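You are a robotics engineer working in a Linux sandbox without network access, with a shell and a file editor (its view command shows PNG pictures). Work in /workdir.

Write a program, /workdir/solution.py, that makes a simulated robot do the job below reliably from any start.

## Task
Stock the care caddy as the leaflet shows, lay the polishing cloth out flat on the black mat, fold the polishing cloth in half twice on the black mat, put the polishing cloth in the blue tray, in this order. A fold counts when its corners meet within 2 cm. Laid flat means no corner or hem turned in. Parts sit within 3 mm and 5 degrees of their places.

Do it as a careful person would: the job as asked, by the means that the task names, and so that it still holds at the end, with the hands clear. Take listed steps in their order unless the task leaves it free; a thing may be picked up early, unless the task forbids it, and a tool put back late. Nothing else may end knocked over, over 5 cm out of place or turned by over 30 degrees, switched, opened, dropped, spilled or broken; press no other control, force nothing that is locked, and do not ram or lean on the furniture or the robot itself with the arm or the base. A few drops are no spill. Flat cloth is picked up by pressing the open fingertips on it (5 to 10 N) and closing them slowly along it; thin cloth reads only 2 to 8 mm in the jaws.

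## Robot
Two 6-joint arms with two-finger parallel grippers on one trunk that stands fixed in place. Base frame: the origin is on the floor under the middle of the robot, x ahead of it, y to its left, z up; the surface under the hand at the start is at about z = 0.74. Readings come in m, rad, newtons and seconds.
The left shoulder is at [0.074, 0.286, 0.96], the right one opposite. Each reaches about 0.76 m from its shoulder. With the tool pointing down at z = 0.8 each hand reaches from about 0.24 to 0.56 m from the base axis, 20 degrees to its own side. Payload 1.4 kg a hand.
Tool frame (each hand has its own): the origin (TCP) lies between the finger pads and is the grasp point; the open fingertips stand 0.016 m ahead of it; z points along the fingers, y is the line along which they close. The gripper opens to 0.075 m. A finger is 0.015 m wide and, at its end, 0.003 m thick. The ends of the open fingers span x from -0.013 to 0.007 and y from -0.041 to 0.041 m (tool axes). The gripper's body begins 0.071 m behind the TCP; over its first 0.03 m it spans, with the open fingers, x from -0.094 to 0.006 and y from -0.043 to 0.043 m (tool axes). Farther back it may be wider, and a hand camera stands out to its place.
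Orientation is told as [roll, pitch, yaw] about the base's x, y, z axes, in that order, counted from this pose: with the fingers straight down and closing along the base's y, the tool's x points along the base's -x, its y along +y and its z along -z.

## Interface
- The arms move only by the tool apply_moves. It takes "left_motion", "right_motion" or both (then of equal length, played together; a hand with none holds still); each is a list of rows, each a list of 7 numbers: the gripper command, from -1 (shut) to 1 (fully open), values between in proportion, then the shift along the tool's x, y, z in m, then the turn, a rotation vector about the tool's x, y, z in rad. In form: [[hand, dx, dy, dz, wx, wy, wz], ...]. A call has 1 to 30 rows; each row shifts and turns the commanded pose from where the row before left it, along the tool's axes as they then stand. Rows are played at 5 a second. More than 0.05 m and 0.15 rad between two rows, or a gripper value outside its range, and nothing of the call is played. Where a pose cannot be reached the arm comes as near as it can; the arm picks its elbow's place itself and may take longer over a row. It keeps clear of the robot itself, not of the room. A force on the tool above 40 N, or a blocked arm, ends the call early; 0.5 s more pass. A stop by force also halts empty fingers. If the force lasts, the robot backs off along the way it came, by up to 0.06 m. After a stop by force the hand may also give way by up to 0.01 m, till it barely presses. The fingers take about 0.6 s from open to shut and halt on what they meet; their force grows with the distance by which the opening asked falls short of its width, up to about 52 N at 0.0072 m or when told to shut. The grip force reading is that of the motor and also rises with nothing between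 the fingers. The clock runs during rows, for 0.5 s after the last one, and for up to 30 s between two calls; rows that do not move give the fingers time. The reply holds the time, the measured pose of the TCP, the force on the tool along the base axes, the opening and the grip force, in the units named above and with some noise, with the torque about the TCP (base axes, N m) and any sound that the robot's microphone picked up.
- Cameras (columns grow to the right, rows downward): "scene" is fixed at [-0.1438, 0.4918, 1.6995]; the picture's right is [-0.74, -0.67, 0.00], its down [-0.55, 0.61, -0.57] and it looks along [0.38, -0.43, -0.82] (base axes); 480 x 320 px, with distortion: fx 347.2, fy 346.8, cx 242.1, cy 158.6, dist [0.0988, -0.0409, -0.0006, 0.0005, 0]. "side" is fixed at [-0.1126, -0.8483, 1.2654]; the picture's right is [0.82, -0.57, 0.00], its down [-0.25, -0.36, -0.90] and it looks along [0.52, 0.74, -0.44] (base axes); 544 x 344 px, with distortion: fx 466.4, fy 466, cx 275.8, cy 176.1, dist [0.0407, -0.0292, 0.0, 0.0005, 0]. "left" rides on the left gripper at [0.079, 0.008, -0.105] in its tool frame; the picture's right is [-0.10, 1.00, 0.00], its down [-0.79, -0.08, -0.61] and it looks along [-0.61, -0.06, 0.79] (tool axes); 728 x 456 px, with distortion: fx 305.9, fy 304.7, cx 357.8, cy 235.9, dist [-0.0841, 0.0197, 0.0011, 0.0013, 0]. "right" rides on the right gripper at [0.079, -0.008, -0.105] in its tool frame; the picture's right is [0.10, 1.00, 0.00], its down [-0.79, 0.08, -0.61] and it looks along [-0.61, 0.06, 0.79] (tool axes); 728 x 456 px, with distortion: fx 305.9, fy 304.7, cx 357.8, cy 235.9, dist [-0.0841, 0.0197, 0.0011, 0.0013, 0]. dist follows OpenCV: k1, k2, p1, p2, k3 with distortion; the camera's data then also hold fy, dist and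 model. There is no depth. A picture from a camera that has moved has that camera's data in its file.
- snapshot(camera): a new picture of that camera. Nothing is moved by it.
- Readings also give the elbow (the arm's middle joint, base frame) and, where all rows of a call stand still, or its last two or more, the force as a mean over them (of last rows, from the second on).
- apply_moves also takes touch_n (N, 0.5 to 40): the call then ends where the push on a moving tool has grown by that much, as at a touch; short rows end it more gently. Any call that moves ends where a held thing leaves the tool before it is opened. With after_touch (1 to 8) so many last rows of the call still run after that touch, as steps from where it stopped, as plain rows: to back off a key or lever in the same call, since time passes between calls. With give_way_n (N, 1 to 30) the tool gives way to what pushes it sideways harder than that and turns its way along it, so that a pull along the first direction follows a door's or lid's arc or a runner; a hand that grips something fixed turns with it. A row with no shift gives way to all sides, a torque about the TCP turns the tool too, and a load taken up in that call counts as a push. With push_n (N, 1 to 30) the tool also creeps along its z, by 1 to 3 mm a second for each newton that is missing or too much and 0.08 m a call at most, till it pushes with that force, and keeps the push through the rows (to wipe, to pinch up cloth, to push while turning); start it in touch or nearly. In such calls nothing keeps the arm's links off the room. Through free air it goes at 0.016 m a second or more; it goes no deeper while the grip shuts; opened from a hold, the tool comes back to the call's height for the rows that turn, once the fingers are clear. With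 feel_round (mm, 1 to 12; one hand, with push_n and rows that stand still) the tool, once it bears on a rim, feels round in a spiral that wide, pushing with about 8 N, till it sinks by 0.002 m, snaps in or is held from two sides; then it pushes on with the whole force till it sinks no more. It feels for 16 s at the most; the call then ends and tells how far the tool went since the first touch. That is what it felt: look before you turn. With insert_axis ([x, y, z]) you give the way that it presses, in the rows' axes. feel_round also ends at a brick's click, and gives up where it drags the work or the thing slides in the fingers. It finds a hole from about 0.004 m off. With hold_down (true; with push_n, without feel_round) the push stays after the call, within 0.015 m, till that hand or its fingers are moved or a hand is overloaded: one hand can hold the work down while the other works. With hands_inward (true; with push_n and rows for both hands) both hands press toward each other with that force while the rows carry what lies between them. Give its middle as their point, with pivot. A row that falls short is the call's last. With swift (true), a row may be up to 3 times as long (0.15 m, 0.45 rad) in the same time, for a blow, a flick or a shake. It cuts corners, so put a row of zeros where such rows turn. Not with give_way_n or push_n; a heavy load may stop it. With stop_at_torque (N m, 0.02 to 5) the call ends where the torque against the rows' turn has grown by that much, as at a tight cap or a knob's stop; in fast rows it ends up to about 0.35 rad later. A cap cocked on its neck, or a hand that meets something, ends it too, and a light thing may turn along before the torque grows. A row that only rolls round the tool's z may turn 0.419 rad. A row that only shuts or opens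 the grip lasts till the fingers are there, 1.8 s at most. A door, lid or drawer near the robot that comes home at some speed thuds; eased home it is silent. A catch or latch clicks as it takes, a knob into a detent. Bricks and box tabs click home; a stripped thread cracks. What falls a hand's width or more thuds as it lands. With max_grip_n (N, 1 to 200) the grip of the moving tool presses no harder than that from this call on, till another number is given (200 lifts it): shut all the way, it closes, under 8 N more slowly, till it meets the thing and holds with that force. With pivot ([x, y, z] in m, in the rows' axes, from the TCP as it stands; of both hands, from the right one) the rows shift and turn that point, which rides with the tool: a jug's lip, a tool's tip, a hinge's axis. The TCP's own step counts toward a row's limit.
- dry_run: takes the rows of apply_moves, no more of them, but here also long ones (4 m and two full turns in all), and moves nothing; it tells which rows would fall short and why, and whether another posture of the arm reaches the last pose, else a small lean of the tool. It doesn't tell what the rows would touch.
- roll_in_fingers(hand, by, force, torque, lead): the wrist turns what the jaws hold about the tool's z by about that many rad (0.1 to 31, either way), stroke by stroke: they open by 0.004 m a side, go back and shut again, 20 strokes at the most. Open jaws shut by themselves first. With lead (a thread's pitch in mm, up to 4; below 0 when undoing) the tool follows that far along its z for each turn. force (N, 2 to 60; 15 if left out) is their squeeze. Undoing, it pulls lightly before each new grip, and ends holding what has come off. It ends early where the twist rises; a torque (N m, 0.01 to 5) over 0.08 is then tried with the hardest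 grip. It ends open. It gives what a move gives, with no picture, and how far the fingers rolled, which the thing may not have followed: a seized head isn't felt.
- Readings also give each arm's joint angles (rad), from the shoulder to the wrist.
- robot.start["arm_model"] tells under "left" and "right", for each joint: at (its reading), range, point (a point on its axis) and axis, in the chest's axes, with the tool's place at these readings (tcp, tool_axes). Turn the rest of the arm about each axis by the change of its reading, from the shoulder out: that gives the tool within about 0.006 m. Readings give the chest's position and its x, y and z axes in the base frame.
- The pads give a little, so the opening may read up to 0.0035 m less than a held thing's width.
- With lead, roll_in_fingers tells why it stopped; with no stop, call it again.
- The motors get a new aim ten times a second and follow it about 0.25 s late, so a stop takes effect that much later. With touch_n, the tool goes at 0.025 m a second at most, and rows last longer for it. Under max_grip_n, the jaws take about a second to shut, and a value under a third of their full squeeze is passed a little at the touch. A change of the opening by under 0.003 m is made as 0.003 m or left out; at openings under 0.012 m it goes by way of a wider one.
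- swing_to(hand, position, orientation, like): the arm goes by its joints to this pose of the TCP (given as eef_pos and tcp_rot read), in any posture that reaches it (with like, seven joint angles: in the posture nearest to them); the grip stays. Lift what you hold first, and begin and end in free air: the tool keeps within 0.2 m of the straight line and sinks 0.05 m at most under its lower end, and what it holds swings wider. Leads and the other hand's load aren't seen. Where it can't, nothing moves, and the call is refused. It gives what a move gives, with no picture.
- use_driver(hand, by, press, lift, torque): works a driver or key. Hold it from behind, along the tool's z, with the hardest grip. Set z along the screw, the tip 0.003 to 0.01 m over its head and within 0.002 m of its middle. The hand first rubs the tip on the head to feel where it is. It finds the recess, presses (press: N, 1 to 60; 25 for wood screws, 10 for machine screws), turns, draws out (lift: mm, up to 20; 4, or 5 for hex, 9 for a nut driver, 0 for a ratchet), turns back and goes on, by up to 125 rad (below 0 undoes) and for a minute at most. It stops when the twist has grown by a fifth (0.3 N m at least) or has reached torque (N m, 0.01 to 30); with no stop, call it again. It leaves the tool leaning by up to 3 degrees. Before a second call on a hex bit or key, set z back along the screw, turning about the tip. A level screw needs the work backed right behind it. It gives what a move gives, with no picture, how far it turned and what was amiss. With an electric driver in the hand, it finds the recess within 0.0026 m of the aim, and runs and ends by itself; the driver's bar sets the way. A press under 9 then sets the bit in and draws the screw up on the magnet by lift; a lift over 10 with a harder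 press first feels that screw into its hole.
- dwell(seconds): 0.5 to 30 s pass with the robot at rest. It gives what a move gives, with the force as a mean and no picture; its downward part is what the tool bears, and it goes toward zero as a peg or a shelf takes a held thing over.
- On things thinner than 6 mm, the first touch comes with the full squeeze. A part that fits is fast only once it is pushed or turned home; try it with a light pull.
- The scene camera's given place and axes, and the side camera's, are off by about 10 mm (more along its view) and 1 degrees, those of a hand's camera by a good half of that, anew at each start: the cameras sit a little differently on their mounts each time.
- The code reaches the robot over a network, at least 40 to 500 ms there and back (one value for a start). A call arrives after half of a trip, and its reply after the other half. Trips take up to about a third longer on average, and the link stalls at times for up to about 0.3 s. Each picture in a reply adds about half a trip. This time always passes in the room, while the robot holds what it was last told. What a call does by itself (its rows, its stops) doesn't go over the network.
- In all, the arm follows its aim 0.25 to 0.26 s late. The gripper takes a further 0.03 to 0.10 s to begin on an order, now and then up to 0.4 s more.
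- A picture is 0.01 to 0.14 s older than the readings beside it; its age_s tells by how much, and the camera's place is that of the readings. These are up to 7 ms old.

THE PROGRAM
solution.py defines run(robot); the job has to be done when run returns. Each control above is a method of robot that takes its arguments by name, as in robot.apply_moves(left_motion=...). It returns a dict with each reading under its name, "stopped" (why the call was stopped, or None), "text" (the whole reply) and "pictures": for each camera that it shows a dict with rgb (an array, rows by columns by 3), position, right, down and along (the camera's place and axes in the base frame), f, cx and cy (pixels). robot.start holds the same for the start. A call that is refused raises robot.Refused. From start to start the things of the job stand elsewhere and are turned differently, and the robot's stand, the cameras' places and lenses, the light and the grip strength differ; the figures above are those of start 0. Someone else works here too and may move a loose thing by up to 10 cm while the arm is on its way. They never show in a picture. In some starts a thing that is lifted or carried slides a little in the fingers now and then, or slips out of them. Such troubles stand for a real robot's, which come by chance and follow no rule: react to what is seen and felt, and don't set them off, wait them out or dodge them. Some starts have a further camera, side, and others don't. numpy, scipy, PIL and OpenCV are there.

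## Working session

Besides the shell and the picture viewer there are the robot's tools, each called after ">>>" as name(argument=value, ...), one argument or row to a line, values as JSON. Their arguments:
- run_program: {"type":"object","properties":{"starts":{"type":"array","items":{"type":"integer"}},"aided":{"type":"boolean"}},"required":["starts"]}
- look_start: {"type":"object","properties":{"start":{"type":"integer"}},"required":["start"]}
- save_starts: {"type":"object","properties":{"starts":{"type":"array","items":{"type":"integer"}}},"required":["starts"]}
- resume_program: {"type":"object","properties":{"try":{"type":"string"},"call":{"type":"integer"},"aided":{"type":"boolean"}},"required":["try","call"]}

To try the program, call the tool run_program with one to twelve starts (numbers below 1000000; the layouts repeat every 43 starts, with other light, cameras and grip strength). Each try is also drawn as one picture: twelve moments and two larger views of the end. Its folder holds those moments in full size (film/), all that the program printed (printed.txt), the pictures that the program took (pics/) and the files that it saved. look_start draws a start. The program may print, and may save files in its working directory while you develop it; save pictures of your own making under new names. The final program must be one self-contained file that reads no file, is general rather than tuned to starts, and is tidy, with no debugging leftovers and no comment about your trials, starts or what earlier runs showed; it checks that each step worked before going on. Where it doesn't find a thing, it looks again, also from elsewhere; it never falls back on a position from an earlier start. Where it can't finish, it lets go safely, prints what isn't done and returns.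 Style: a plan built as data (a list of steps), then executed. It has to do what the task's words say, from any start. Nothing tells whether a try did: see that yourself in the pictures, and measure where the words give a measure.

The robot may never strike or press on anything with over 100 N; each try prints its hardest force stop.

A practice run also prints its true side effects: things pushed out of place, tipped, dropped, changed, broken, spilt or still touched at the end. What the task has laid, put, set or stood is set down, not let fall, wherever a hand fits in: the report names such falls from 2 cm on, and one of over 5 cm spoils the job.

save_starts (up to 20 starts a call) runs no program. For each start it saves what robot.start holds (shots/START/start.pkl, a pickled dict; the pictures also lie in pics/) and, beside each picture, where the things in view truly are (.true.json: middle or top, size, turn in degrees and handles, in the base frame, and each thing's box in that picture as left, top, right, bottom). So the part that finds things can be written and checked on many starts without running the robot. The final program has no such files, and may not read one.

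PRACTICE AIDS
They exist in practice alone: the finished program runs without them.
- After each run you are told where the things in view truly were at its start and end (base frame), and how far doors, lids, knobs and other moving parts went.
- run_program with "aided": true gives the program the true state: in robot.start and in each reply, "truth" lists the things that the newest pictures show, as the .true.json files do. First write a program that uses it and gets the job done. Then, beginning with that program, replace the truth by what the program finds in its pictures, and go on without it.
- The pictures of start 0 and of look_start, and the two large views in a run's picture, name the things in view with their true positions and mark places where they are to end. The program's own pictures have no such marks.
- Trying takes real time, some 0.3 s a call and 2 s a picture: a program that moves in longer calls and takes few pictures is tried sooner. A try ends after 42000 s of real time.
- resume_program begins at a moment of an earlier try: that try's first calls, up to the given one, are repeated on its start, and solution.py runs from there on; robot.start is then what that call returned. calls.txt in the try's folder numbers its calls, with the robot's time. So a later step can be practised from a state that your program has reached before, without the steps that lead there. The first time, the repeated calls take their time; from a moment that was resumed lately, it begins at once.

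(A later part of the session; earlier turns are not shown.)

```bash
cd /workdir && cat src/m_plan.py && cat dev/x_dev.py && cat dev/x_v.py && cat dev/x_h.py && cat dev/resume.txt
```

```text
def always():
    return True


@dataclasses.dataclass
class Step:
    """A step of the job. Each try does the first of its actions whose condition holds, and then looks."""

    name: str
    actions: list
    done: Callable
    tries: int
    look: Callable = always
    put_down: Callable = always
    fall_back: "Step" = None


def make_plan(cell):
    stocking, cloth = Stocking(cell), Folding(cell)
    flat = Step("lay the polishing cloth out flat on the black mat", [(always, cloth.spread)],
                cloth.is_flat, 32, cloth.find, cloth.put_down)
    return [
        Step("find the black mat, the care caddy and the blue tray", [(always, cell.survey)], lambda: cell.caddy is not None, 2),
        *[Step(f"stand the {part.name} in its hole in the care caddy", [(always, partial(stocking.stock, part))],
               partial(stocking.has_stocked, part), 9, put_down=stocking.put_down) for part in PARTS],
        Step("find the polishing cloth", [(always, cloth.find)], lambda: cloth.quad is not None, 2),
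        flat,
        Step("fold the polishing cloth in half", [(cloth.is_flat, cloth.fold_once)],
             cloth.is_halved, 2, cloth.find, cloth.put_down, flat),
        Step("fold the polishing cloth in half again", [(cloth.is_halved, cloth.fold_again)],
             cloth.is_quartered, 4, cloth.find, cloth.put_down, flat),
        Step("put the polishing cloth in the blue tray", [(cloth.is_over_tray, cloth.centre_in_tray), (cloth.is_bundle, cloth.put_away)],
             cloth.is_in_tray, 4, cloth.find_in_tray, cloth.put_down, flat),
        Step("draw the hands clear", [(always, cell.withdraw)], cell.is_withdrawn, 2),
    ]


def carry_out(step, mishaps):
    """Tries a step till it is seen to be done; true if it is."""
    for _ in range(step.tries):
        action = next((action for applies, action in step.actions if applies()), None)
        if step.done() or action is None:
            break
        begin(step)
        try:
            action()
        except mishaps as mishap:
            print(f"{step.name}: {mishap}"); say('MISHAP', mishap, short_trace() if not isinstance(mishap, Trouble) else '')
            step.put_down()
        tag('over'); step.look(); after(step)
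    return step.done()


def run(robot):
    cell = Cell(robot)
    plan, mishaps = make_plan(cell), (Trouble, robot.Refused, ValueError, IndexError)
    index, fresh_starts = first_step(plan), 4
    try:
        while index < len(plan):
            step = plan[index]
            if carry_out(step, mishaps):
                index += 1
            elif step.fall_back and fresh_starts:
                index, fresh_starts = plan.index(step.fall_back), fresh_starts - 1; say('FALL BACK')
            else:
                raise Trouble("a step could not be finished")
    except mishaps as mishap:
        print(f"Stopped, since {mishap}. Not done: " + "; ".join(step.name for step in plan[index:-1])); say('STOPPED', mishap, short_trace())
        with contextlib.suppress(*mishaps):
            plan[index].put_down()
            cell.withdraw()

I = lambda v: str((np.array(v)*1000).round().astype(int).tolist()).replace(' ', '')
def corners(): return np.array(TR()['own_corners'])
def label(g):
    if not isinstance(g, Grasp) or not TR(): return g if not isinstance(g, Grasp) else '?'
    d = np.linalg.norm((corners() - g.tip)[:, :2], axis=1); return f"{np.argmin(d)}{'' if np.sort(d)[1] > 0.035 else '+'}" if d.min() < 0.022 else '-'
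def short_trace(): return ' | '.join(l.strip()[-70:] for l in traceback.format_exc().splitlines() if ('File' in l and 'solution' in l) or 'Error' in l)[-500:]
def state(h, t):
    if h.quad is None: return
    k = corners(); D = np.linalg.norm(k[:, None]-k[None], axis=2); f, q = h.seen, h.quad; more = ''
    if f.area > 0.06 or t[0] != 'S':
        ids = [int(np.argmin(np.linalg.norm(k-p, axis=1))) for p in q.corners]
        more = f"sides {I(q.sides)} fill {q.fill:.3f} dent {I(q.dent)} yaw {math.degrees(q.yaw):.0f} "
        if t[0] == 'S': more += f"off {I((q.middle-h.best_place())[:2])} miss {I(q.missing)} blunt {I(q.blunt)} true {I([(k[i]-p)@w for i, p, w in zip(ids, q.corners, q.inwards)])} z {I(k[ids, 2]-0.744)}"
        else: more += f"box {I(q.box)} mat {int(h.on_mat())} " + (f"at {I(k - np.r_[k.mean(0)[:2], MAT_Z])} MAX {D.max()*1000:.0f} xy {np.linalg.norm((k[:, None]-k[None])[..., :2], axis=2).max()*1000:.0f}" if D.max() < 0.12 else "MEET " + str({f'{i}{j}': int(D[i, j]*1000) for i in range(4) for j in range(i) if D[i, j] < 0.12}).replace(' ', '').replace("'", '') + f" z {I(k[:, 2] - MAT_Z)} xy {I((k - q.middle)[:, :2])}")
        if t[0] == 'T': more += f" tray {I(np.abs(h.in_tray_axes(f.outline)).max(0))} mid {I(h.in_tray_axes(f.middle))} top {TR()['top_z']}"
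    say('STATE', t, f"open {TR()['lies_open']} area {f.area:.4f}", more); checkpoint(h.cell, h)
def checkpoint(c, h=None):
    os.makedirs('ck', exist_ok=True)
    st = {k: v for k, v in c.rig.robot.start.items() if k != 'pictures'}
    if not os.path.exists('ck/start.pkl'): pickle.dump(dict(st, pictures={s: c.rig.robot.start['pictures'][s] for s in SIDES}), open('ck/start.pkl', 'wb'))
    more = dict(things={n: (type(t).__name__, t.__dict__) for n, t in c.room.things.items()}, tray=c.tray.place, caddy=c.caddy.place)
    if h is not None and hasattr(h, 'mem'): more['h'] = dict(mem=h.mem); more['quad'] = {k: v for k, v in h.quad.__dict__.items() if isinstance(v, (np.ndarray, float, int, list))}
    k = _STATE['stocking']; more['loose'] = [p.name for p in k.loose]; more['poses'] = {p.name: v for p, v in k.poses.items()}
    pickle.dump(dict(hands={s: {k: v for k, v in h.__dict__.items() if k != 'arm'} for s, h in c.hands.items()}, errors={s: a.errors for s, a in c.arms.items()},
                     sightings=pickle.dumps([]), mat=c.mat.place, truth=dict(_STATE['truth']), calls=_STATE['calls'], **more), open(f"ck/{_STATE['calls']}.pkl", 'wb'))
def parts_by_truth(c):
    for p in PARTS:
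        if TR(p.name): c.room.things[p.name] = p.post(standing(at_height(TR(p.name)['centre'], TR(p.name)['foot_top_z'][0])))
_KINDS = {'lay the': 'S', 'find the polishing': 'S', 'fold the polishing cloth in half again': 'G', 'fold the': 'F', 'put the': 'T'}
def kind(step): return next((v for k, v in _KINDS.items() if step.name.startswith(k)), None)
def begin(step):
    _STATE['n'] = _STATE.get('n', -1) + (kind(step) is not None); _STATE['label'] = f"{kind(step)}{_STATE['n']}" if kind(step) else ''
    tag(('over ' if step.name.startswith('find the pol') else 'do ') + _STATE['label'] if kind(step) else 'survey' if step.name.startswith('find') else 'stock')
def tag(t): _STATE['tag'] = 'over ' + _STATE['label'] if t == 'over' else t
def after(step):
    if kind(step) and TR(): state(_STATE['cloth'], _STATE['label'])
    elif not kind(step) and _STATE['cell'].caddy is not None: checkpoint(_STATE['cell'])
_WORDS = next((l.split()[1:] for l in open('/workdir/dev/resume.txt') if l.strip() and l.split()[0] == os.path.basename(os.getcwd())[:3]), [])
def first_step(plan):
    c, h, k = _STATE['cell'], plan[6].actions[0][1].__self__, plan[1].put_down.__self__; _STATE.update(cloth=h, stocking=k)
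    if _WORDS == ['cloth']:
        tag('survey'); c.survey(); parts_by_truth(c); return 6
    if not _WORDS: return 0
    d = pickle.load(open(f'/workdir/runs/{_WORDS[0]}/ck/{_WORDS[1]}.pkl', 'rb'))
    for s in SIDES: 'probe' in _WORDS[2] or c.hands[s].__dict__.update(d['hands'][s]); c.arms[s].errors = d['errors'][s]
    c.mat, c.tray, c.caddy = Mat(d['mat']), Tray(d['tray']), Caddy(d['caddy']); _STATE['truth'] = d['truth']; _STATE['calls'] = d['calls']
    for n, (cls, x) in d['things'].items(): t = globals()[cls].__new__(globals()[cls]); t.__dict__.update(x); c.room.things[n] = t
    h.__dict__.update(d.get('h', {}))
    if 'quad' in d: h.quad = Quad.__new__(Quad); h.quad.__dict__.update(d['quad'])
    if 'loose' in d: k.loose = [p for p in PARTS if p.name in d['loose']]; k.poses = {p: d['poses'][p.name] for p in PARTS if p.name in d['poses']}
    def look(t='S'): _STATE['label'] = t + 'r'; tag('over'); h.find_in_tray() if t == 'T' else h.find(); state(h, t + 'r'); tag('do')
    def upto(n): del plan[n:]
    for n in ' '.join(_WORDS[2:]).split(';'):
        try: result = eval(n, dict(globals(), c=c, h=h, k=k, look=look, plan=plan, upto=upto))
        except Exception: say('ERROR', short_trace()); result = None; break
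    return result if type(result) is int else len(plan)
def probe(h, places):
    c = h.cell; x, y, _ = h.middle
    c.travel({side: c.stance(side, [max(x - 0.06, 0.27), y + hand.sign * 0.21, 1.06], -hand.sign * 0.9) for side, hand in h.hands.items()}, dict.fromkeys(SIDES, OPEN_WIDTH), rest=1)
    class Done(Exception): pass
    def stop(poses, *a): raise Done(str({s: (round(math.degrees(heading(p[:3, 1]))) - 90, round(math.degrees(math.acos(-p[2, 2])))) for s, p in poses.items()}))
    h.hover = stop
    for dx, dy, yaw in places:
        q = h.quad = Quad.__new__(Quad); q.yaw = math.radians(yaw); q.middle = h.best_place() + [dx, dy, 0.003]
        q.corners = q.middle + 0.2 * level(q.yaw + np.radians([-135, -45, 45, 135]))
        try: h.fold_once()
        except Done as e: say('ok', dx, dy, yaw, e)
        except Hindered as e: say('no', dx, dy, yaw)
STOPS, BESIDE, SHRINK, SHORT, WATCH, DEEP, ROLL, MODE = [], 0.024, 0.012, 0.047, True, 0.022, 0.35, 'D'
def nearest_truth(p):
    if not TR(): return ''
    d = p - corners(); return [I(x) for x in d[np.argsort(np.linalg.norm(d, axis=1))[:2]]]
SPARE, XE = 0.0, 0.325
STRIP, INSIDE, NEAR, SLACK, RUN, FARLEAN, NEARLEAN = 0.007, 0.004, 0.011, 0.002, 0.18, 14, 0.22
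HIGH, LAST, LEANS, INSET, UNDER, STROKE, BACK, WIPE = 1.0, 125, 0.9, 0.024, 0.032, 1.0, 0.016, (0.038, 0.055)
def stage(h, sides, name):
    if not TR() or not WATCH or (WATCH is not True and name not in WATCH): return
    t = _STATE.get('tag'); tag('st ' + name); [h.cell.look(s) for s in sides[:1]]; tag(t); k = corners(); o = np.mean([h.cell.tips(s) for s in sides], axis=0)
    say('   ST', name, *[f'{i}:' + I(k[i] - at_height(o, MAT_Z)) for i in range(4)], 'z', I(o[2] - MAT_Z), 'w', I([h.hands[s].width*10 for s in sides]), 'top', I(TR()['top_z'] - MAT_Z), 'F', h.hands[sides[0]].force.round(0))
def knob(**k): globals().update(k)
_run = run
def run(robot):
    robot = Spy(robot)
    if len(_WORDS) > 1: robot.start = pickle.load(open(f'/workdir/runs/{_WORDS[0]}/ck/start.pkl', 'rb'))
    try: _run(robot)
    except Exception: say('CRASH', short_trace())
    say('END')
def second(h, plan, mishaps, start, n):
    say('   quartered', carry_out(plan[9], mishaps))
    if h.is_bundle(): say('   in tray', carry_out(plan[10], mishaps))
WATCH = ['taken', 'placed', 'shut']
LIMIT, AGAIN = 3300, 1900
class Late(BaseException): pass
_begin = begin
def begin(step):
    if time.time() - _STATE['t0'] > LIMIT: raise Late()
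    _begin(step)
def once(step, action, mishaps):
    begin(step)
    try: action()
    except mishaps as m: say('MISHAP', m, short_trace() if not isinstance(m, Trouble) else ''); step.put_down()
    tag('over'); step.look(); after(step)
def cycles(robot):
    cell = Cell(robot); plan, mishaps = make_plan(cell), (Trouble, robot.Refused, ValueError, IndexError)
    first_step(plan); h = _STATE['cloth']; start = int(os.getcwd().split('start')[-1])
    try:
        carry_out(plan[6], mishaps); n = 0
        while time.time() - _STATE['t0'] < AGAIN or n == 0:
            if not carry_out(plan[7], mishaps): break
            if not carry_out(plan[8], mishaps): say('F1 FAILED'); continue
            second(h, plan, mishaps, start, n); n += 1
    except Late: say('LATE')
_run = cycles
067 055_start10 83 look();f1(h,45,6,-6,False,LEVEL=0);look('F')
068 055_start10 83 look();f1(h,33,6,-6)
069 055_start10 83 look();f1(h,53,6,-6)
070 055_start10 83 look();f1(h,68,6,-6)
071 055_start10 102 look('F');f2(h);look('G')
072 055_start10 102 look('F');f2(h,s1=40,pre=False,W2=60,F2=7);look('G')
073 055_start9 158 look('F');f2(h);look('G')
074 055_start31 168 look('F');f2(h);look('G')
075 055_start10 102 look('F');f3(h)
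076 055_start9 158 look('F');f3(h)
077 055_start31 168 look('F');f3(h)
078 055_start10 102 look('F');f4(h)
079 055_start31 168 look('F');f4(h,drag=45)
080 055_start10 102 look('F');f5(h)
081 055_start31 168 look('F');f5(h,drag=40,e=7)
082 055_start10 102 look('F');f5(h,stops=(112,76))
083 055_start10 102 look('F');f6(h);look('G')
084 055_start31 168 look('F');f6(h,drag=30,e=7);look('G')
085 055_start9 158 look('F');f6(h);look('G')
086 055_start10 102 look('F');f7(h,ROLL(100));look('G')
087 055_start31 168 look('F');f7(h,ROLL(100));look('G')
088 055_start31 168 look('F');f8(h);look('G')
089 055_start9 158 look('F');f8(h);look('G')
090 055_start31 168 look('F');f8(h);look('G')
091 055_start9 158 look('F');f8(h);look('G')
092 055_start31 168 look('F');f9(h,e=3);look('G')
093 055_start9 158 look('F');f9(h,e=4);look('G')
094 055_start9 158 look('F');f10(h,e=4);look('G')
095 055_start10 102 look('F');f10(h,e=4);look('G')
096 055_start31 168 look('F');e1(h,[(0,10,60,12),(-85,18,60,12),(85,7,45,2)]);look('F')
097 055_start10 102 look('F');e1(h,[(0,18,50,10),(-85,7,60,2),(85,7,45,14)]);look('F')
098 055_start31 168 look('F');f11(h,e=4);look('G')
099 055_start9 158 look('F');f11(h,e=4);look('G')
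100 055_start10 102 look('F');f11(h,e=4,W1=36);look('G')
101 055_start31 168 look('F');e2(h,[(0,10,55,14,25),(-85,10,55,14,25),(85,15,55,14,25)]);look('F')
102 055_start10 102 look('F');e2(h,[(0,10,55,16,-25),(-85,10,55,16,-25),(85,10,55,16,25)]);look('F')
103 055_start9 158 look('F');e2(h,[(0,10,55,18,25),(-85,10,55,18,-25),(85,10,55,18,0)]);look('F')
104 055_start31 148 look();upto(10);plan[9].__dict__.update(tries=1,fall_back=None);plan[8].__dict__.update(fall_back=None);8
105 104_start31 171 look('G');h.fold_again();look('G')
106 055_start9 141 look();upto(10);plan[9].__dict__.update(tries=1,fall_back=None);plan[8].__dict__.update(fall_back=None);8
107 055_start10 83 look();upto(10);plan[9].__dict__.update(tries=1,fall_back=None);plan[8].__dict__.update(fall_back=None);8
108 055_start10 83 look();g1(h,55,(0.41,-0.075));look('F');g2(h);look('G')
109 055_start9 141 look();g1(h,55,(0.39,-0.075));look('F');g2(h);look('G')
110 107_start10 106 look('F');s1(h);look('G')
111 107_start10 106 look('F');s1(h,1);look('G')
112 104_start31 171 look('F');s1(h,-1,yn=45);look('G')
113 107_start10 106 look('F');s2(h,1);look('G')
114 104_start31 171 look('F');s2(h,-1);look('G')
115 107_start10 106 look('F');s3(h,1,lays=(P1,P2,P3));look('G')
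116 104_start31 171 look('F');s3(h,-1,lays=(P1,P2,P3));look('G')
117 104_start31 171 look('F');iron(h);look('F');s3(h,-1,lays=(P2,));look('G')
118 cloth
119 118_start4 258 look('F');p1(h);look('G')
120 118_start4 258 look('F');p1(h,W=70,W2=30);look('G')
121 118_start4 258 look('F');p1(h,W=55,W2=16);look('G')
122 118_start4 258 look('F');p1(h,W=70,W2=30);look('G')
123 118_start4 258 look('F');p1(h,-1,W=74,W2=30,inset=8,roll=63,depth=15);look('G')
124 118_start4 258 look('F');p1(h,W=70,W2=30,aside=-16);look('G')
125 118_start4 258 look('F');p1(h,W=70,W2=30,aside=-5,high=0.6,lead=35);look('G')
126 118_start4 258 look('F');p1(h,W=70,W2=30,twist=35,lead=25);look('G')
127 118_start4 258 look('F');p2(h);look('G')
128 118_start4 258 look('F');p2(h,W=48,edge=4,aside=8,high=0.8,zs=10);look('G')
129 118_start4 258 look('F');p3(h);look('F');p3(h,roll=24,Wi=52,depth=8);look('F')
130 118_start5 123 look();place(h);look();f1(h);look('F')
131 118_start5 123 look();r1(h);look('F')
132 118_start5 123 look();hump1(h,'left',2,3,45,0);hump1(h,'right',1,0,60,0);hump1(h,'left',3,0,55,14);hump1(h,'right',0,3,70,22);look('F')
133 118_start5 123 look();edge1(h,3,32);edge1(h,0,25);edge1(h,2,19);edge1(h,1,13);look('F')
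134 118_start5 123 look();m1(h,32,stops=(2,3,4,5,6,7,8,9));look('F')
135 118_start5 123 look();knob(STOPS=[4,5,6,7]);h.fold_once();look('F');h.fold_again();look('G');h.put_away();look('T')
136 135_start5 155 look('F');h.fold_again();look('G');h.put_away();look('T')
137 135_start5 155 look('F');knob(BESIDE=0.045,SHRINK=0.002);h.fold_again();look('G')
138 135_start5 155 look('F');knob(BESIDE=0.048,SHRINK=0.004,KEEP=0.5);h.fold_again();look('G')
139 135_start5 155 look('F');knob(BESIDE=0.048,SHRINK=0.008,KEEP=1.0,HUMP_TO=0.024,DEEP=0.023,CLEAR=0.002,SHORT=0.028);h.fold_again();look('G')
140 135_start5 155 look('F');rockhump(h,'left');rockhump(h,'right',F=18.0)
141 135_start5 155 look('F');arch2(h);look('G')
142 135_start5 155 look('F');lift2(h);look('G')
143 135_start5 155 look('F');lift2(h);look('G')
144 135_start5 155 look('F');h.fold_again();look('G');h.put_away();look('T')
145 135_start5 155 look('F');h.fold_again();look('G');h.put_away();look('T')
146 135_start5 155 look('F');h.fold_again();look('G');h.put_away();look('T')
147 146_start5 175 again(h);look('G');h.put_away();look('T')
148 146_start5 175 again(h);look('G');h.put_away();look('T')
149 146_start5 175 again(h);look('G')
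150 cloth
151 cloth
152 118_start5 123 look();knob(SPARE=0.005);h.fold_once();look('F');far1(h);look('F');far1(h,dy=50);look('F');far1(h,dy=-40,out=-3,W=40);look('F')
153 118_start5 123 look();knob(WATCH=False);h.fold_once();knob(WATCH=True);look('F');sweep(h);nearp(h);checkpoint(c,h);lay2(h,stops=(3,6));look('G')
154 153_start5 146 look('F');sweep(h,ll=35);nearp(h);checkpoint(c,h);lay2(h,stops=(3,6));look('G')
155 153_start5 146 look('F');sweep(h,ll=32);nearp(h);checkpoint(c,h);lay2(h,stops=(3,6));look('G')
156 118_start5 123 look();f1r(h);look('F');farp(h);strip(h);checkpoint(c,h);lay2(h,stops=(3,),rolls=(0,0),end=0.14);look('G')
157 153_start5 146 look('F');ruck(h);onruck(h);lay1(h,roll=0.4);look('G')
158 153_start5 146 look('F');farstrip(h);nearp(h,ry=0,rl=22,inset=10);checkpoint(c,h);lay2(h,stops=(3,),rolls=(0,0.2),end=0.14);look('G')
159 118_start5 123 look();knob(WATCH=False);h.fold_once();knob(WATCH=True);look('F');h.fold_again();look('G')
160 153_start5 146 look('F');h.fold_again();look('G')
```

```bash
cd /workdir && cat src/b_motion.py && cat src/f_cell.py
```

```text
class Trouble(Exception):
    """A step that cannot be finished."""


class Hindered(Trouble):
    """A move that the arms could not make."""


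class Hand:
    """What one hand was last told, and what it last read."""

    FRICTION = np.array([0.0035, 0.010, 0.011, 0.007, 0.005, 0.006])

    def __init__(self, start, side):
        self.side = side
        self.sign = 1.0 if side == "left" else -1.0
        self.arm = Kinematics(start, side)
        self.read(start)
        self.goal = self.arm.first.copy()
        self.aim = self.arm.first.copy()
        self.lead = np.zeros(6)
        self.grip = 1.0

    def read(self, reply):
        name = self.side
        self.q = np.array(reply[name + "_joint angles"], float)[Kinematics.JOINTS]
        axes = Rotation.from_euler("xyz", reply[name + "_tcp_rot"]).as_matrix() @ FINGERS_DOWN
        self.pose = frame(axes, reply[name + "_eef_pos"])
        self.width = reply[name + "_gripper_width"]
        self.force = np.array(reply.get(name + "_mean force", reply[name + "_ft_force"]), float)

    def allow_for(self, error):
        """Takes it that the hand stands this far off its goal, so that the next move makes up for it."""
        self.goal, self.aim = shifted(self.goal, error), shifted(self.aim, error)

    def commands(self, path):
        """For each (pose, grip): the pose to command, led by as much as the joints trail, and that lead."""
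        q, lead, result = self.arm.solve(self.goal), self.lead, []
        for pose, _ in path:
            new = self.arm.solve(pose)
            lead = np.clip(lead + 12 * (new - q), -self.FRICTION, self.FRICTION)
            q = new
            result.append((self.arm.forward(q + lead) @ inverse(self.arm.forward(q)) @ pose, lead))
        return result


def grip_for(width):
    return float(np.clip(2 * width / OPEN_WIDTH - 1, -1, 1))


def gap(a, b):
    """Distance and angle between two poses."""
    return np.linalg.norm(a[:3, 3] - b[:3, 3]), np.linalg.norm(rotvec(a[:3, :3].T @ b[:3, :3]))


class Rig:
    """Turns poses in the robot's readings into rows, and keeps track of the commanded poses."""

    def __init__(self, robot):
        self.robot = robot
        self.hands = {side: Hand(robot.start, side) for side in SIDES}
        self.reply = robot.start
        self.rows_played = self.legs_left = 0

    def take(self, reply):
        self.reply = reply
        for hand in self.hands.values():
            hand.read(reply)
        return reply

    def play(self, paths, **options):
        """Plays lists of (pose, grip), one row each. Returns why it stopped early, or None."""
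        count = max(len(path) for path in paths.values())
        for first in range(0, count, 30):
            motions, parts = {}, {}
            for side, path in paths.items():
                hand = self.hands[side]
                part = [(hand.arm.nearest(pose), grip) for pose, grip in (path + path[-1:] * count)[first:min(first + 30, count)]]
                parts[side] = [(*row, *command) for row, command in zip(part, hand.commands(part))]
                rows, last = [], hand.aim
                for _, grip, aim, _ in parts[side]:
                    step = inverse(last) @ aim
                    six = np.r_[step[:3, 3], rotvec(step[:3, :3])]
                    six /= max(1.0, np.linalg.norm(six[:3]) / 0.049, np.linalg.norm(six[3:]) / 0.148)
                    rows.append([float(v) for v in (grip, *six)])
                    last = last @ nudge(six)
                parts[side][-1] = (*parts[side][-1][:2], last, parts[side][-1][3])
                motions[side + "_motion"] = rows
            reply = self.take(self.robot.apply_moves(**motions, **options))
            why = reply["stopped"] or " ".join(reply[key] for key in reply if "out of reach" in key)
            row = re.search(r"row (\d+)", why)
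            played = int(row[1]) - 1 if row else min(29, count - first - 1)
            astray = [self.follow(self.hands[side], part[min(played, len(part) - 1)], options) for side, part in parts.items()]
            if why or any(astray):
                self.rows_played = first + played
                return why or "a hand fell short of its path"
        return None

    def follow(self, hand, row, options):
        """Works out where a call that ended in this row left the commanded pose; true if the hand is far off it."""
        hand.goal, hand.grip, hand.aim, hand.lead = row
        distance, angle = gap(hand.goal, hand.pose)
        astray = angle > 0.1 or (distance > 0.03 + max(hand.force[2], 0.0) / 500 and "push_n" not in options)
        if astray or self.reply["stopped"] or any(key.startswith(hand.side) and "out of reach" in key for key in self.reply):
            hand.goal, hand.aim, hand.lead = hand.pose.copy(), hand.pose.copy(), np.zeros(6)
        elif "push_n" in options:
            along = hand.goal[:3, 2]
            off = along * (along @ (hand.pose[:3, 3] - hand.goal[:3, 3]))
            hand.goal, hand.aim = shifted(hand.goal, off), shifted(hand.aim, off + 0.002 * along)
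        return astray

    def route(self, goals, grips=None, speed=0.2, by_joints=False):
        """Rows that take the hands together through their lists of poses, and the leg that each row is on."""
        paths, legs = {side: [] for side in goals}, []
        last = {side: self.hands[side].goal for side in goals}
        for leg in range(max(len(goal) for goal in goals.values())):
            ends = {side: goal[min(leg, len(goal) - 1)] for side, goal in goals.items()}
            curves = {side: self.curve(self.hands[side], last[side], end, by_joints) for side, end in ends.items()}
            rows = 1
            for curve in curves.values():
                poses = [curve(s) for s in np.linspace(0, 1, 7)]
                distance, angle = 6 * np.max([gap(a, b) for a, b in zip(poses, poses[1:])], axis=0)
                rows = max(rows, math.ceil(distance / min(0.035, speed / 5) - 1e-6), math.ceil(angle / 0.11))
            for side, curve in curves.items():
                grip = (grips or {}).get(side, self.hands[side].grip)
                paths[side] += [(curve((i + 1) / rows), grip) for i in range(rows)]
            legs += [leg] * rows
            last = ends
        return paths, legs

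    @staticmethod
    def curve(hand, a, b, by_joints):
        """The way from pose a to b: straight where the arm can do that, else by its joints."""
        qa, qb = hand.arm.solve(a), hand.arm.solve(b)
        if by_joints or not hand.arm.allows(hand.arm.solve(blend(a, b, 0.5))):
            return lambda s: hand.arm.forward(qa + s * (qb - qa))
        return lambda s: blend(a, b, s)

    def go(self, goals, grips=None, speed=0.2, rest=0, by_joints=False, persist=False, **options):
        """Moves through the poses; with persist, on to the end even if something slips from a hand."""
        goals = {side: goal if isinstance(goal, list) else [goal] for side, goal in goals.items()}
        paths, legs = self.route(goals, grips, speed, by_joints)
        stopped = self.play({side: path + path[-1:] * rest for side, path in paths.items()}, **options)
        leg = legs[min(self.rows_played, len(legs) - 1)]
        self.legs_left = legs[-1] - leg if stopped else 0
        if persist and stopped and "left the tool" in stopped:
            return self.go({side: goal[min(leg, len(goal) - 1):] for side, goal in goals.items()},
                           grips, speed, rest, by_joints, persist, **options)
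        if not stopped and not options:
            for side in goals:
                hand = self.hands[side]
                if hand.pose[2, 3] > MAT_Z + 0.1:
                    turn = rot(0.2 * rotvec(hand.pose[:3, :3] @ hand.goal[:3, :3].T))
                    hand.aim = frame(turn @ hand.aim[:3, :3], hand.aim[:3, 3] + 0.3 * (hand.pose[:3, 3] - hand.goal[:3, 3]))
        return stopped

    def trim(self, sides, within=0.0015, tries=3):
        """Works the hands onto their goals against the joints' friction."""
        for _ in range(tries):
            paths = {}
            for side in sides:
                hand = self.hands[side]
                error = hand.pose[:3, 3] - hand.goal[:3, 3]
                if np.linalg.norm(error) > within and hand.force[2] < 5:
                    paths[side] = [(hand.goal, hand.grip)]
                    hand.allow_for(error)
            if not paths or self.play(paths):
                return

    def foresee(self, paths):
        """Whether the robot finds every (pose, grip) of these lists in reach, once it has got to the first."""
        motions, count = {}, max(len(path) for path in paths.values())
        for side, path in paths.items():
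            path = (path + path[-1:] * count)[:count]
            steps = [inverse(a) @ b for a, (b, _) in zip([self.hands[side].aim] + [pose for pose, _ in path], path)]
            motions[side + "_motion"] = [[float(v) for v in (grip, *step[:3, 3], *rotvec(step[:3, :3]))]
                                         for step, (_, grip) in zip(steps, path)]
        try:
            text = self.robot.dry_run(**motions)["text"]
        except self.robot.Refused:
            return False
        return all(rows.strip() == "1" for rows in re.findall(r"fall short: row ([\d, ]+)", text))

    def picture(self, camera):
        return self.robot.snapshot(camera=camera)["pictures"][camera]


class Cell:
    """The robot in true coordinates: moves, pictures and the lie of the table."""

    def __init__(self, robot):
        self.rig = Rig(robot)
        self.hands = self.rig.hands
        self.calibration = Calibration(self.rig)
        self.arms = self.calibration.arms
        self.room = Room()
        self.mat = self.tray = self.caddy = None

    def pose(self, side):
        return self.arms[side].now()

    def tips(self, side):
        return tips_of(self.pose(side))

    def radial(self, side, point):
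        return heading(np.asarray(point[:2]) - self.hands[side].arm.base[:2])

    def balls(self, side, poses, width):
        arm = self.hands[side].arm
        return arm_balls(arm, arm.solve(poses), width)

    def bulk(self, side, q, width):
        """The arm's balls both where it truly is and where the robot takes it to be, at one posture or several."""
        model = self.arms[side]
        q = np.atleast_2d(q)
        return arm_balls(model.arm, np.stack([q, q - model.bend(model.loads(q.mean(axis=0)), model.errors)]), width)

    def bulk_at(self, side, poses, width):
        return self.bulk(side, self.hands[side].arm.solve(np.array(poses)), width)

    def room_at(self, side, poses, width, skip=()):
        """How much room the arm has at a pose, or at each of several; -1 where it cannot get there."""
        arm = self.hands[side].arm
        q = arm.solve(poses)
        return np.where(self.arms[side].allows(q), self.room.clearance(arm_balls(arm, q, width), skip), -1.0)

    def leaning(self, side, point, axes, least=0.0, width=0.0):
        """The pose with the fingertips at this point that leans out from these axes no more than it must."""
        leans = least + np.radians(np.arange(0, 86, 5))
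        poses = with_tips_at(point, rot(np.outer(leans, level(self.radial(side, point) - math.pi / 2))) @ axes)
        fitting = np.flatnonzero(self.room_at(side, poses, width) > 0.004)
        return poses[fitting[0]] if len(fitting) else None

    def above(self, side, pose, height):
        """A pose drawn back from this one by that height, leaning out if the arm's reach asks for it."""
        back = -height * unit(pose[:3, 2] - UP)
        found = self.leaning(side, tips_of(pose) + back, pose[:3, :3])
        return self.hands[side].arm.nearest(shifted(pose, back)) if found is None else found

    def stance(self, side, point, yaw=None, least=0.0):
        yaw = self.radial(side, point) if yaw is None else yaw
        pose = self.leaning(side, np.array(point, float), tool_axes(yaw), least)
        if pose is None:
            raise Hindered(f"the {side} hand cannot reach {np.round(point, 2)}")
        return pose

    def home(self, side):
        middle = 0.0 if self.mat is None else self.mat.place[1]
        return self.stance(side, [0.27, middle + self.hands[side].sign * 0.42, 0.98])

    def move(self, goals, grips=None, **options):
        """Moves the hands to true poses, or through lists of them. Returns why it stopped early, or None."""
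        readings = {side: [self.arms[side].reading_for(pose) for pose in (goal if isinstance(goal, list) else [goal])]
                    for side, goal in goals.items()}
        return self.rig.go(readings, grips, **options)

    def can(self, ways, width):
        """Whether the robot itself would let the hands through these poses; a hand with none goes home."""
        paths = {}
        for side in SIDES:
            way = ways.get(side, [self.home(side)])
            point = tips_of(way[0])
            way = [self.stance(side, [max(point[0], 0.28), point[1], max(point[2], 0.88)])] + way
            paths[side] = [(self.arms[side].reading_for(pose), grip_for(width)) for pose in way]
        return self.rig.foresee(paths)

    def shift(self, shifts, grips=None, **options):
        return self.rig.go({side: shifted(self.hands[side].goal, by) for side, by in shifts.items()}, grips, **options)

    def bend(self, side, changes, **options):
        """Turns joints by each of these changes in turn, leaving the others where friction holds them."""
        hand = self.hands[side]
        return self.rig.go({side: list(hand.arm.forward(hand.arm.solve(hand.goal) + np.array(changes)))}, **options)

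    def ground(self, point):
        return MAT_Z if np.all(np.abs(apply(inverse(level_frame(self.mat.place)), point)[:2]) < MAT_HALF) else TABLE_Z

    def set_grips(self, grips, rows=1):
        paths = {}
        for side, grip in grips.items():
            hand = self.hands[side]
            paths[side] = [(hand.goal, g) for g in np.linspace(hand.grip, grip, rows + 1)[1:]]
        return self.rig.play(paths)

    def sweep(self, side, poses):
        """The arm's postures all along its way, by its joints, through these poses."""
        q = self.hands[side].arm.solve(np.array(poses))
        return np.vstack([np.linspace(a, b, 12) for a, b in zip(q, q[1:])])

    def way(self, side, start, goal, width):
        """The shortest of a few ways between two poses that keeps clear of the room."""
        ways = [[goal]]
        for height in (0.86, 0.92, 0.98):
            up, over = [self.leaning(side, at_height(tips_of(pose), max(height, tips_of(pose)[2])), pose[:3, :3], width=width)
                        for pose in (start, goal)]
            ways += [[pose for pose in via if pose is not None] + [goal] for via in ([up], [over], [up, over])]
        ways.append(ways[-1][:1] + [self.home(side)] + ways[-1][1:])
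        rooms = []
        for way in ways:
            room = self.room.clearance(arm_balls(self.hands[side].arm, self.sweep(side, [start] + way), width))
            if room.min() > min(0.02, room[0], room[-1]) - 0.002:
                return way
            rooms.append(room.min())
        return ways[int(np.argmax(rooms))]

    def schedule(self, goals, widths):
        """Stages, each a way for one hand or both, that take the hands to their goals clear of each other."""
        orders = [[goals]] + [[{side: goals[side]} for side in order] for order in (list(goals), list(goals)[::-1])]
        for side in SIDES:
            orders.append([{side: self.home(side)}] + [{s: goals[s]} for s in (other_side(side), side) if s in goals])
        tried = []
        for order in orders:
            now, stages, room = {side: self.pose(side) for side in SIDES}, [], []
            for stage in order:
                ways = {side: self.way(side, now[side], goal, widths[side]) for side, goal in stage.items()}
                legs = max(len(way) for way in ways.values())
                ends = {**now, **stage}
                sweeps = [self.sweep(side, ([now[side]] + ways.get(side, []) + [ends[side]] * legs)[:legs + 1]) for side in SIDES]
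                room += list(between(*[self.bulk(side, q, widths[side]) for side, q in zip(SIDES, sweeps)]).min(axis=0))
                now = ends
                stages.append(ways)
            if min(room) > min(0.015, room[0], room[-1]) - 0.002:
                return stages
            tried.append((min(room), stages))
        return max(tried, key=lambda t: t[0])[1]

    def travel(self, goals, widths=None, speed=0.25, rest=0):
        """Takes the hands through free air to these poses, with their fingers at these widths."""
        grips = {side: grip_for(width) for side, width in (widths or {}).items()}
        for _ in range(3):
            spans = {side: max(hand.width, (widths or {}).get(side, 0.0)) for side, hand in self.hands.items()}
            for stage in self.schedule(goals, spans):
                if self.move(stage, grips, speed=speed, rest=rest, by_joints=True, persist=True):
                    self.shift({side: [0, hand.sign * 0.03, 0.02] for side, hand in self.hands.items()})
                    break
            if all(np.dot(gap(self.pose(side), goal), (1, 0.2)) < 0.03 for side, goal in goals.items()):
                return
        raise Hindered("a hand could not get to where it was sent")

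    def withdraw(self):
        self.travel({side: self.home(side) for side in SIDES}, dict.fromkeys(SIDES, OPEN_WIDTH))

    def is_withdrawn(self):
        return all(gap(self.pose(side), self.home(side))[0] < 0.04 for side in SIDES)

    def look(self, side):
        view = self.arms[side].adopt(View(self.rig.picture(side)))
        other = other_side(side)
        view.hide_balls(*self.balls(other, self.pose(other), self.hands[other].width))
        view.hide_ledge(TRUNK_X + 0.006, TRUNK_Z)
        return view

    def look_at(self, side, point, back, height, yaw=0.0):
        """A picture taken with the open hand this far short of a point, at this height over the table."""
        point = at_height(point, TABLE_Z + height) - back * level(yaw)
        with contextlib.suppress(Hindered):
            self.travel({side: self.stance(side, [max(point[0], 0.25), *point[1:]], yaw)}, {side: OPEN_WIDTH}, rest=1)
        return self.look(side)

    def learn(self, views, landmarks, reaches=(12, 6, 3)):
        """Fits the arms' errors anew, with what these pictures show of the landmarks."""
        for view in views:
            for landmark in landmarks:
                seen = sight(view, landmark, landmark.place, reaches, [0.01] * 3 + [0.02] * 3)
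                if seen and seen[2] > 0.5:
                    self.calibration.note(view, landmark, *seen[:2], landmark.place)
        self.calibration.refit()
        for view in views:
            self.arms[view.side].settle(view)

    def find(self, kind, side, views, hidden=False):
        """The tray or the caddy, on this hand's side of the mat; looks from other places if these pictures do not show it."""
        centre = self.mat.place[:2] + [0.0, self.hands[side].sign * 0.34]
        stances = [(0.03, 0.28, 0.0), (0.1, 0.3, 0.5), (0.1, 0.3, -0.5), (-0.08, 0.24, 0.0)]
        while True:
            score, found = max([(0.0, None)] + [locate(view, kind, centre, 0.19, 30, hidden) for view in views], key=lambda f: f[0])
            if score > 0.3:
                self.room.things[kind.name] = (Rim if kind is Tray else Block)(*found.box())
                return found
            if not stances:
                raise Trouble(f"the {kind.name} was not found")
            views, hidden = [self.look_at(side, centre, *stances.pop(0))], False

    def find_mat(self):
        views = [self.arms[side].adopt(View(self.rig.robot.start["pictures"][side])) for side in SIDES]
        for side in SIDES + (None,):
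            score, place = max((match_rectangle(view, Mat, (0.42, 0.0), 0.25) for view in views), key=lambda m: m[0])
            if score > 0.9:
                self.mat = Mat(place)
                return views
            if side is None:
                raise Trouble("the black mat was not found")
            sign = self.hands[side].sign
            views.append(self.look_at(side, [0.4, sign * 0.12], 0.08, 0.3, -sign * 0.5))

    def survey(self):
        """Finds the mat, learns both arms' errors from views of it, and finds what stands round it."""
        views = self.find_mat()
        middle = self.mat.place
        for back, out, z, lean, turn in [(0.10, 0.20, 0.95, 0, -45), (0.12, 0.13, 1.06, 15, -10),
                                         (0.16, 0.14, 0.93, 0, 30), (-0.02, 0.20, 0.95, 0, -55)]:
            goals = {}
            for side, hand in self.hands.items():
                point = [max(middle[0] - back, 0.27), middle[1] + hand.sign * out, z - 0.016]
                yaw = self.radial(side, point) + hand.sign * math.radians(turn)
                goals[side] = self.stance(side, point, yaw, math.radians(lean))
            self.travel(goals, rest=1)
            views += [self.look(side) for side in SIDES]
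        for view in views:
            score, place = match_rectangle(view, Mat, middle, 0.06)
            seen = score > 0.9 and sight(view, self.mat, place, (25, 14, 8, 4, 3), [0.02] * 3 + [0.05] * 3)
            if seen and seen[2] > 0.5:
                self.calibration.note(view, self.mat, *seen[:2], place)
        self.learn(views, [])
        self.calibration.sightings.clear()
        self.learn(views, [self.mat])
        score, foot = match_leaflet(views, self.mat)
        if score < 0.4:
            score, foot = match_leaflet(views + [self.look_at("right", middle, 0.08, 0.3, 0.0)], self.mat)
        if score >= 0.4:
            sheet = frame(rot(foot[2] * UP) @ rot([0, 0.32, 0]), at_height(foot, TABLE_Z))
            self.room.things["leaflet"] = Block(sheet @ frame(np.eye(3), [0.045, 0, 0.14]), (0.05, LEAFLET_WIDTH / 2 + 0.02, 0.15))
        for side, hand in self.hands.items():
            beside = frame(np.eye(3), [0.5, self.mat.place[1] + hand.sign * 0.79, 0.72])
            self.room.things[side + " bench"] = Block(beside, (0.4, 0.2, 0.1))
        self.tray = self.find(Tray, "left", views)
        self.caddy = self.find(Caddy, "right", views)
```

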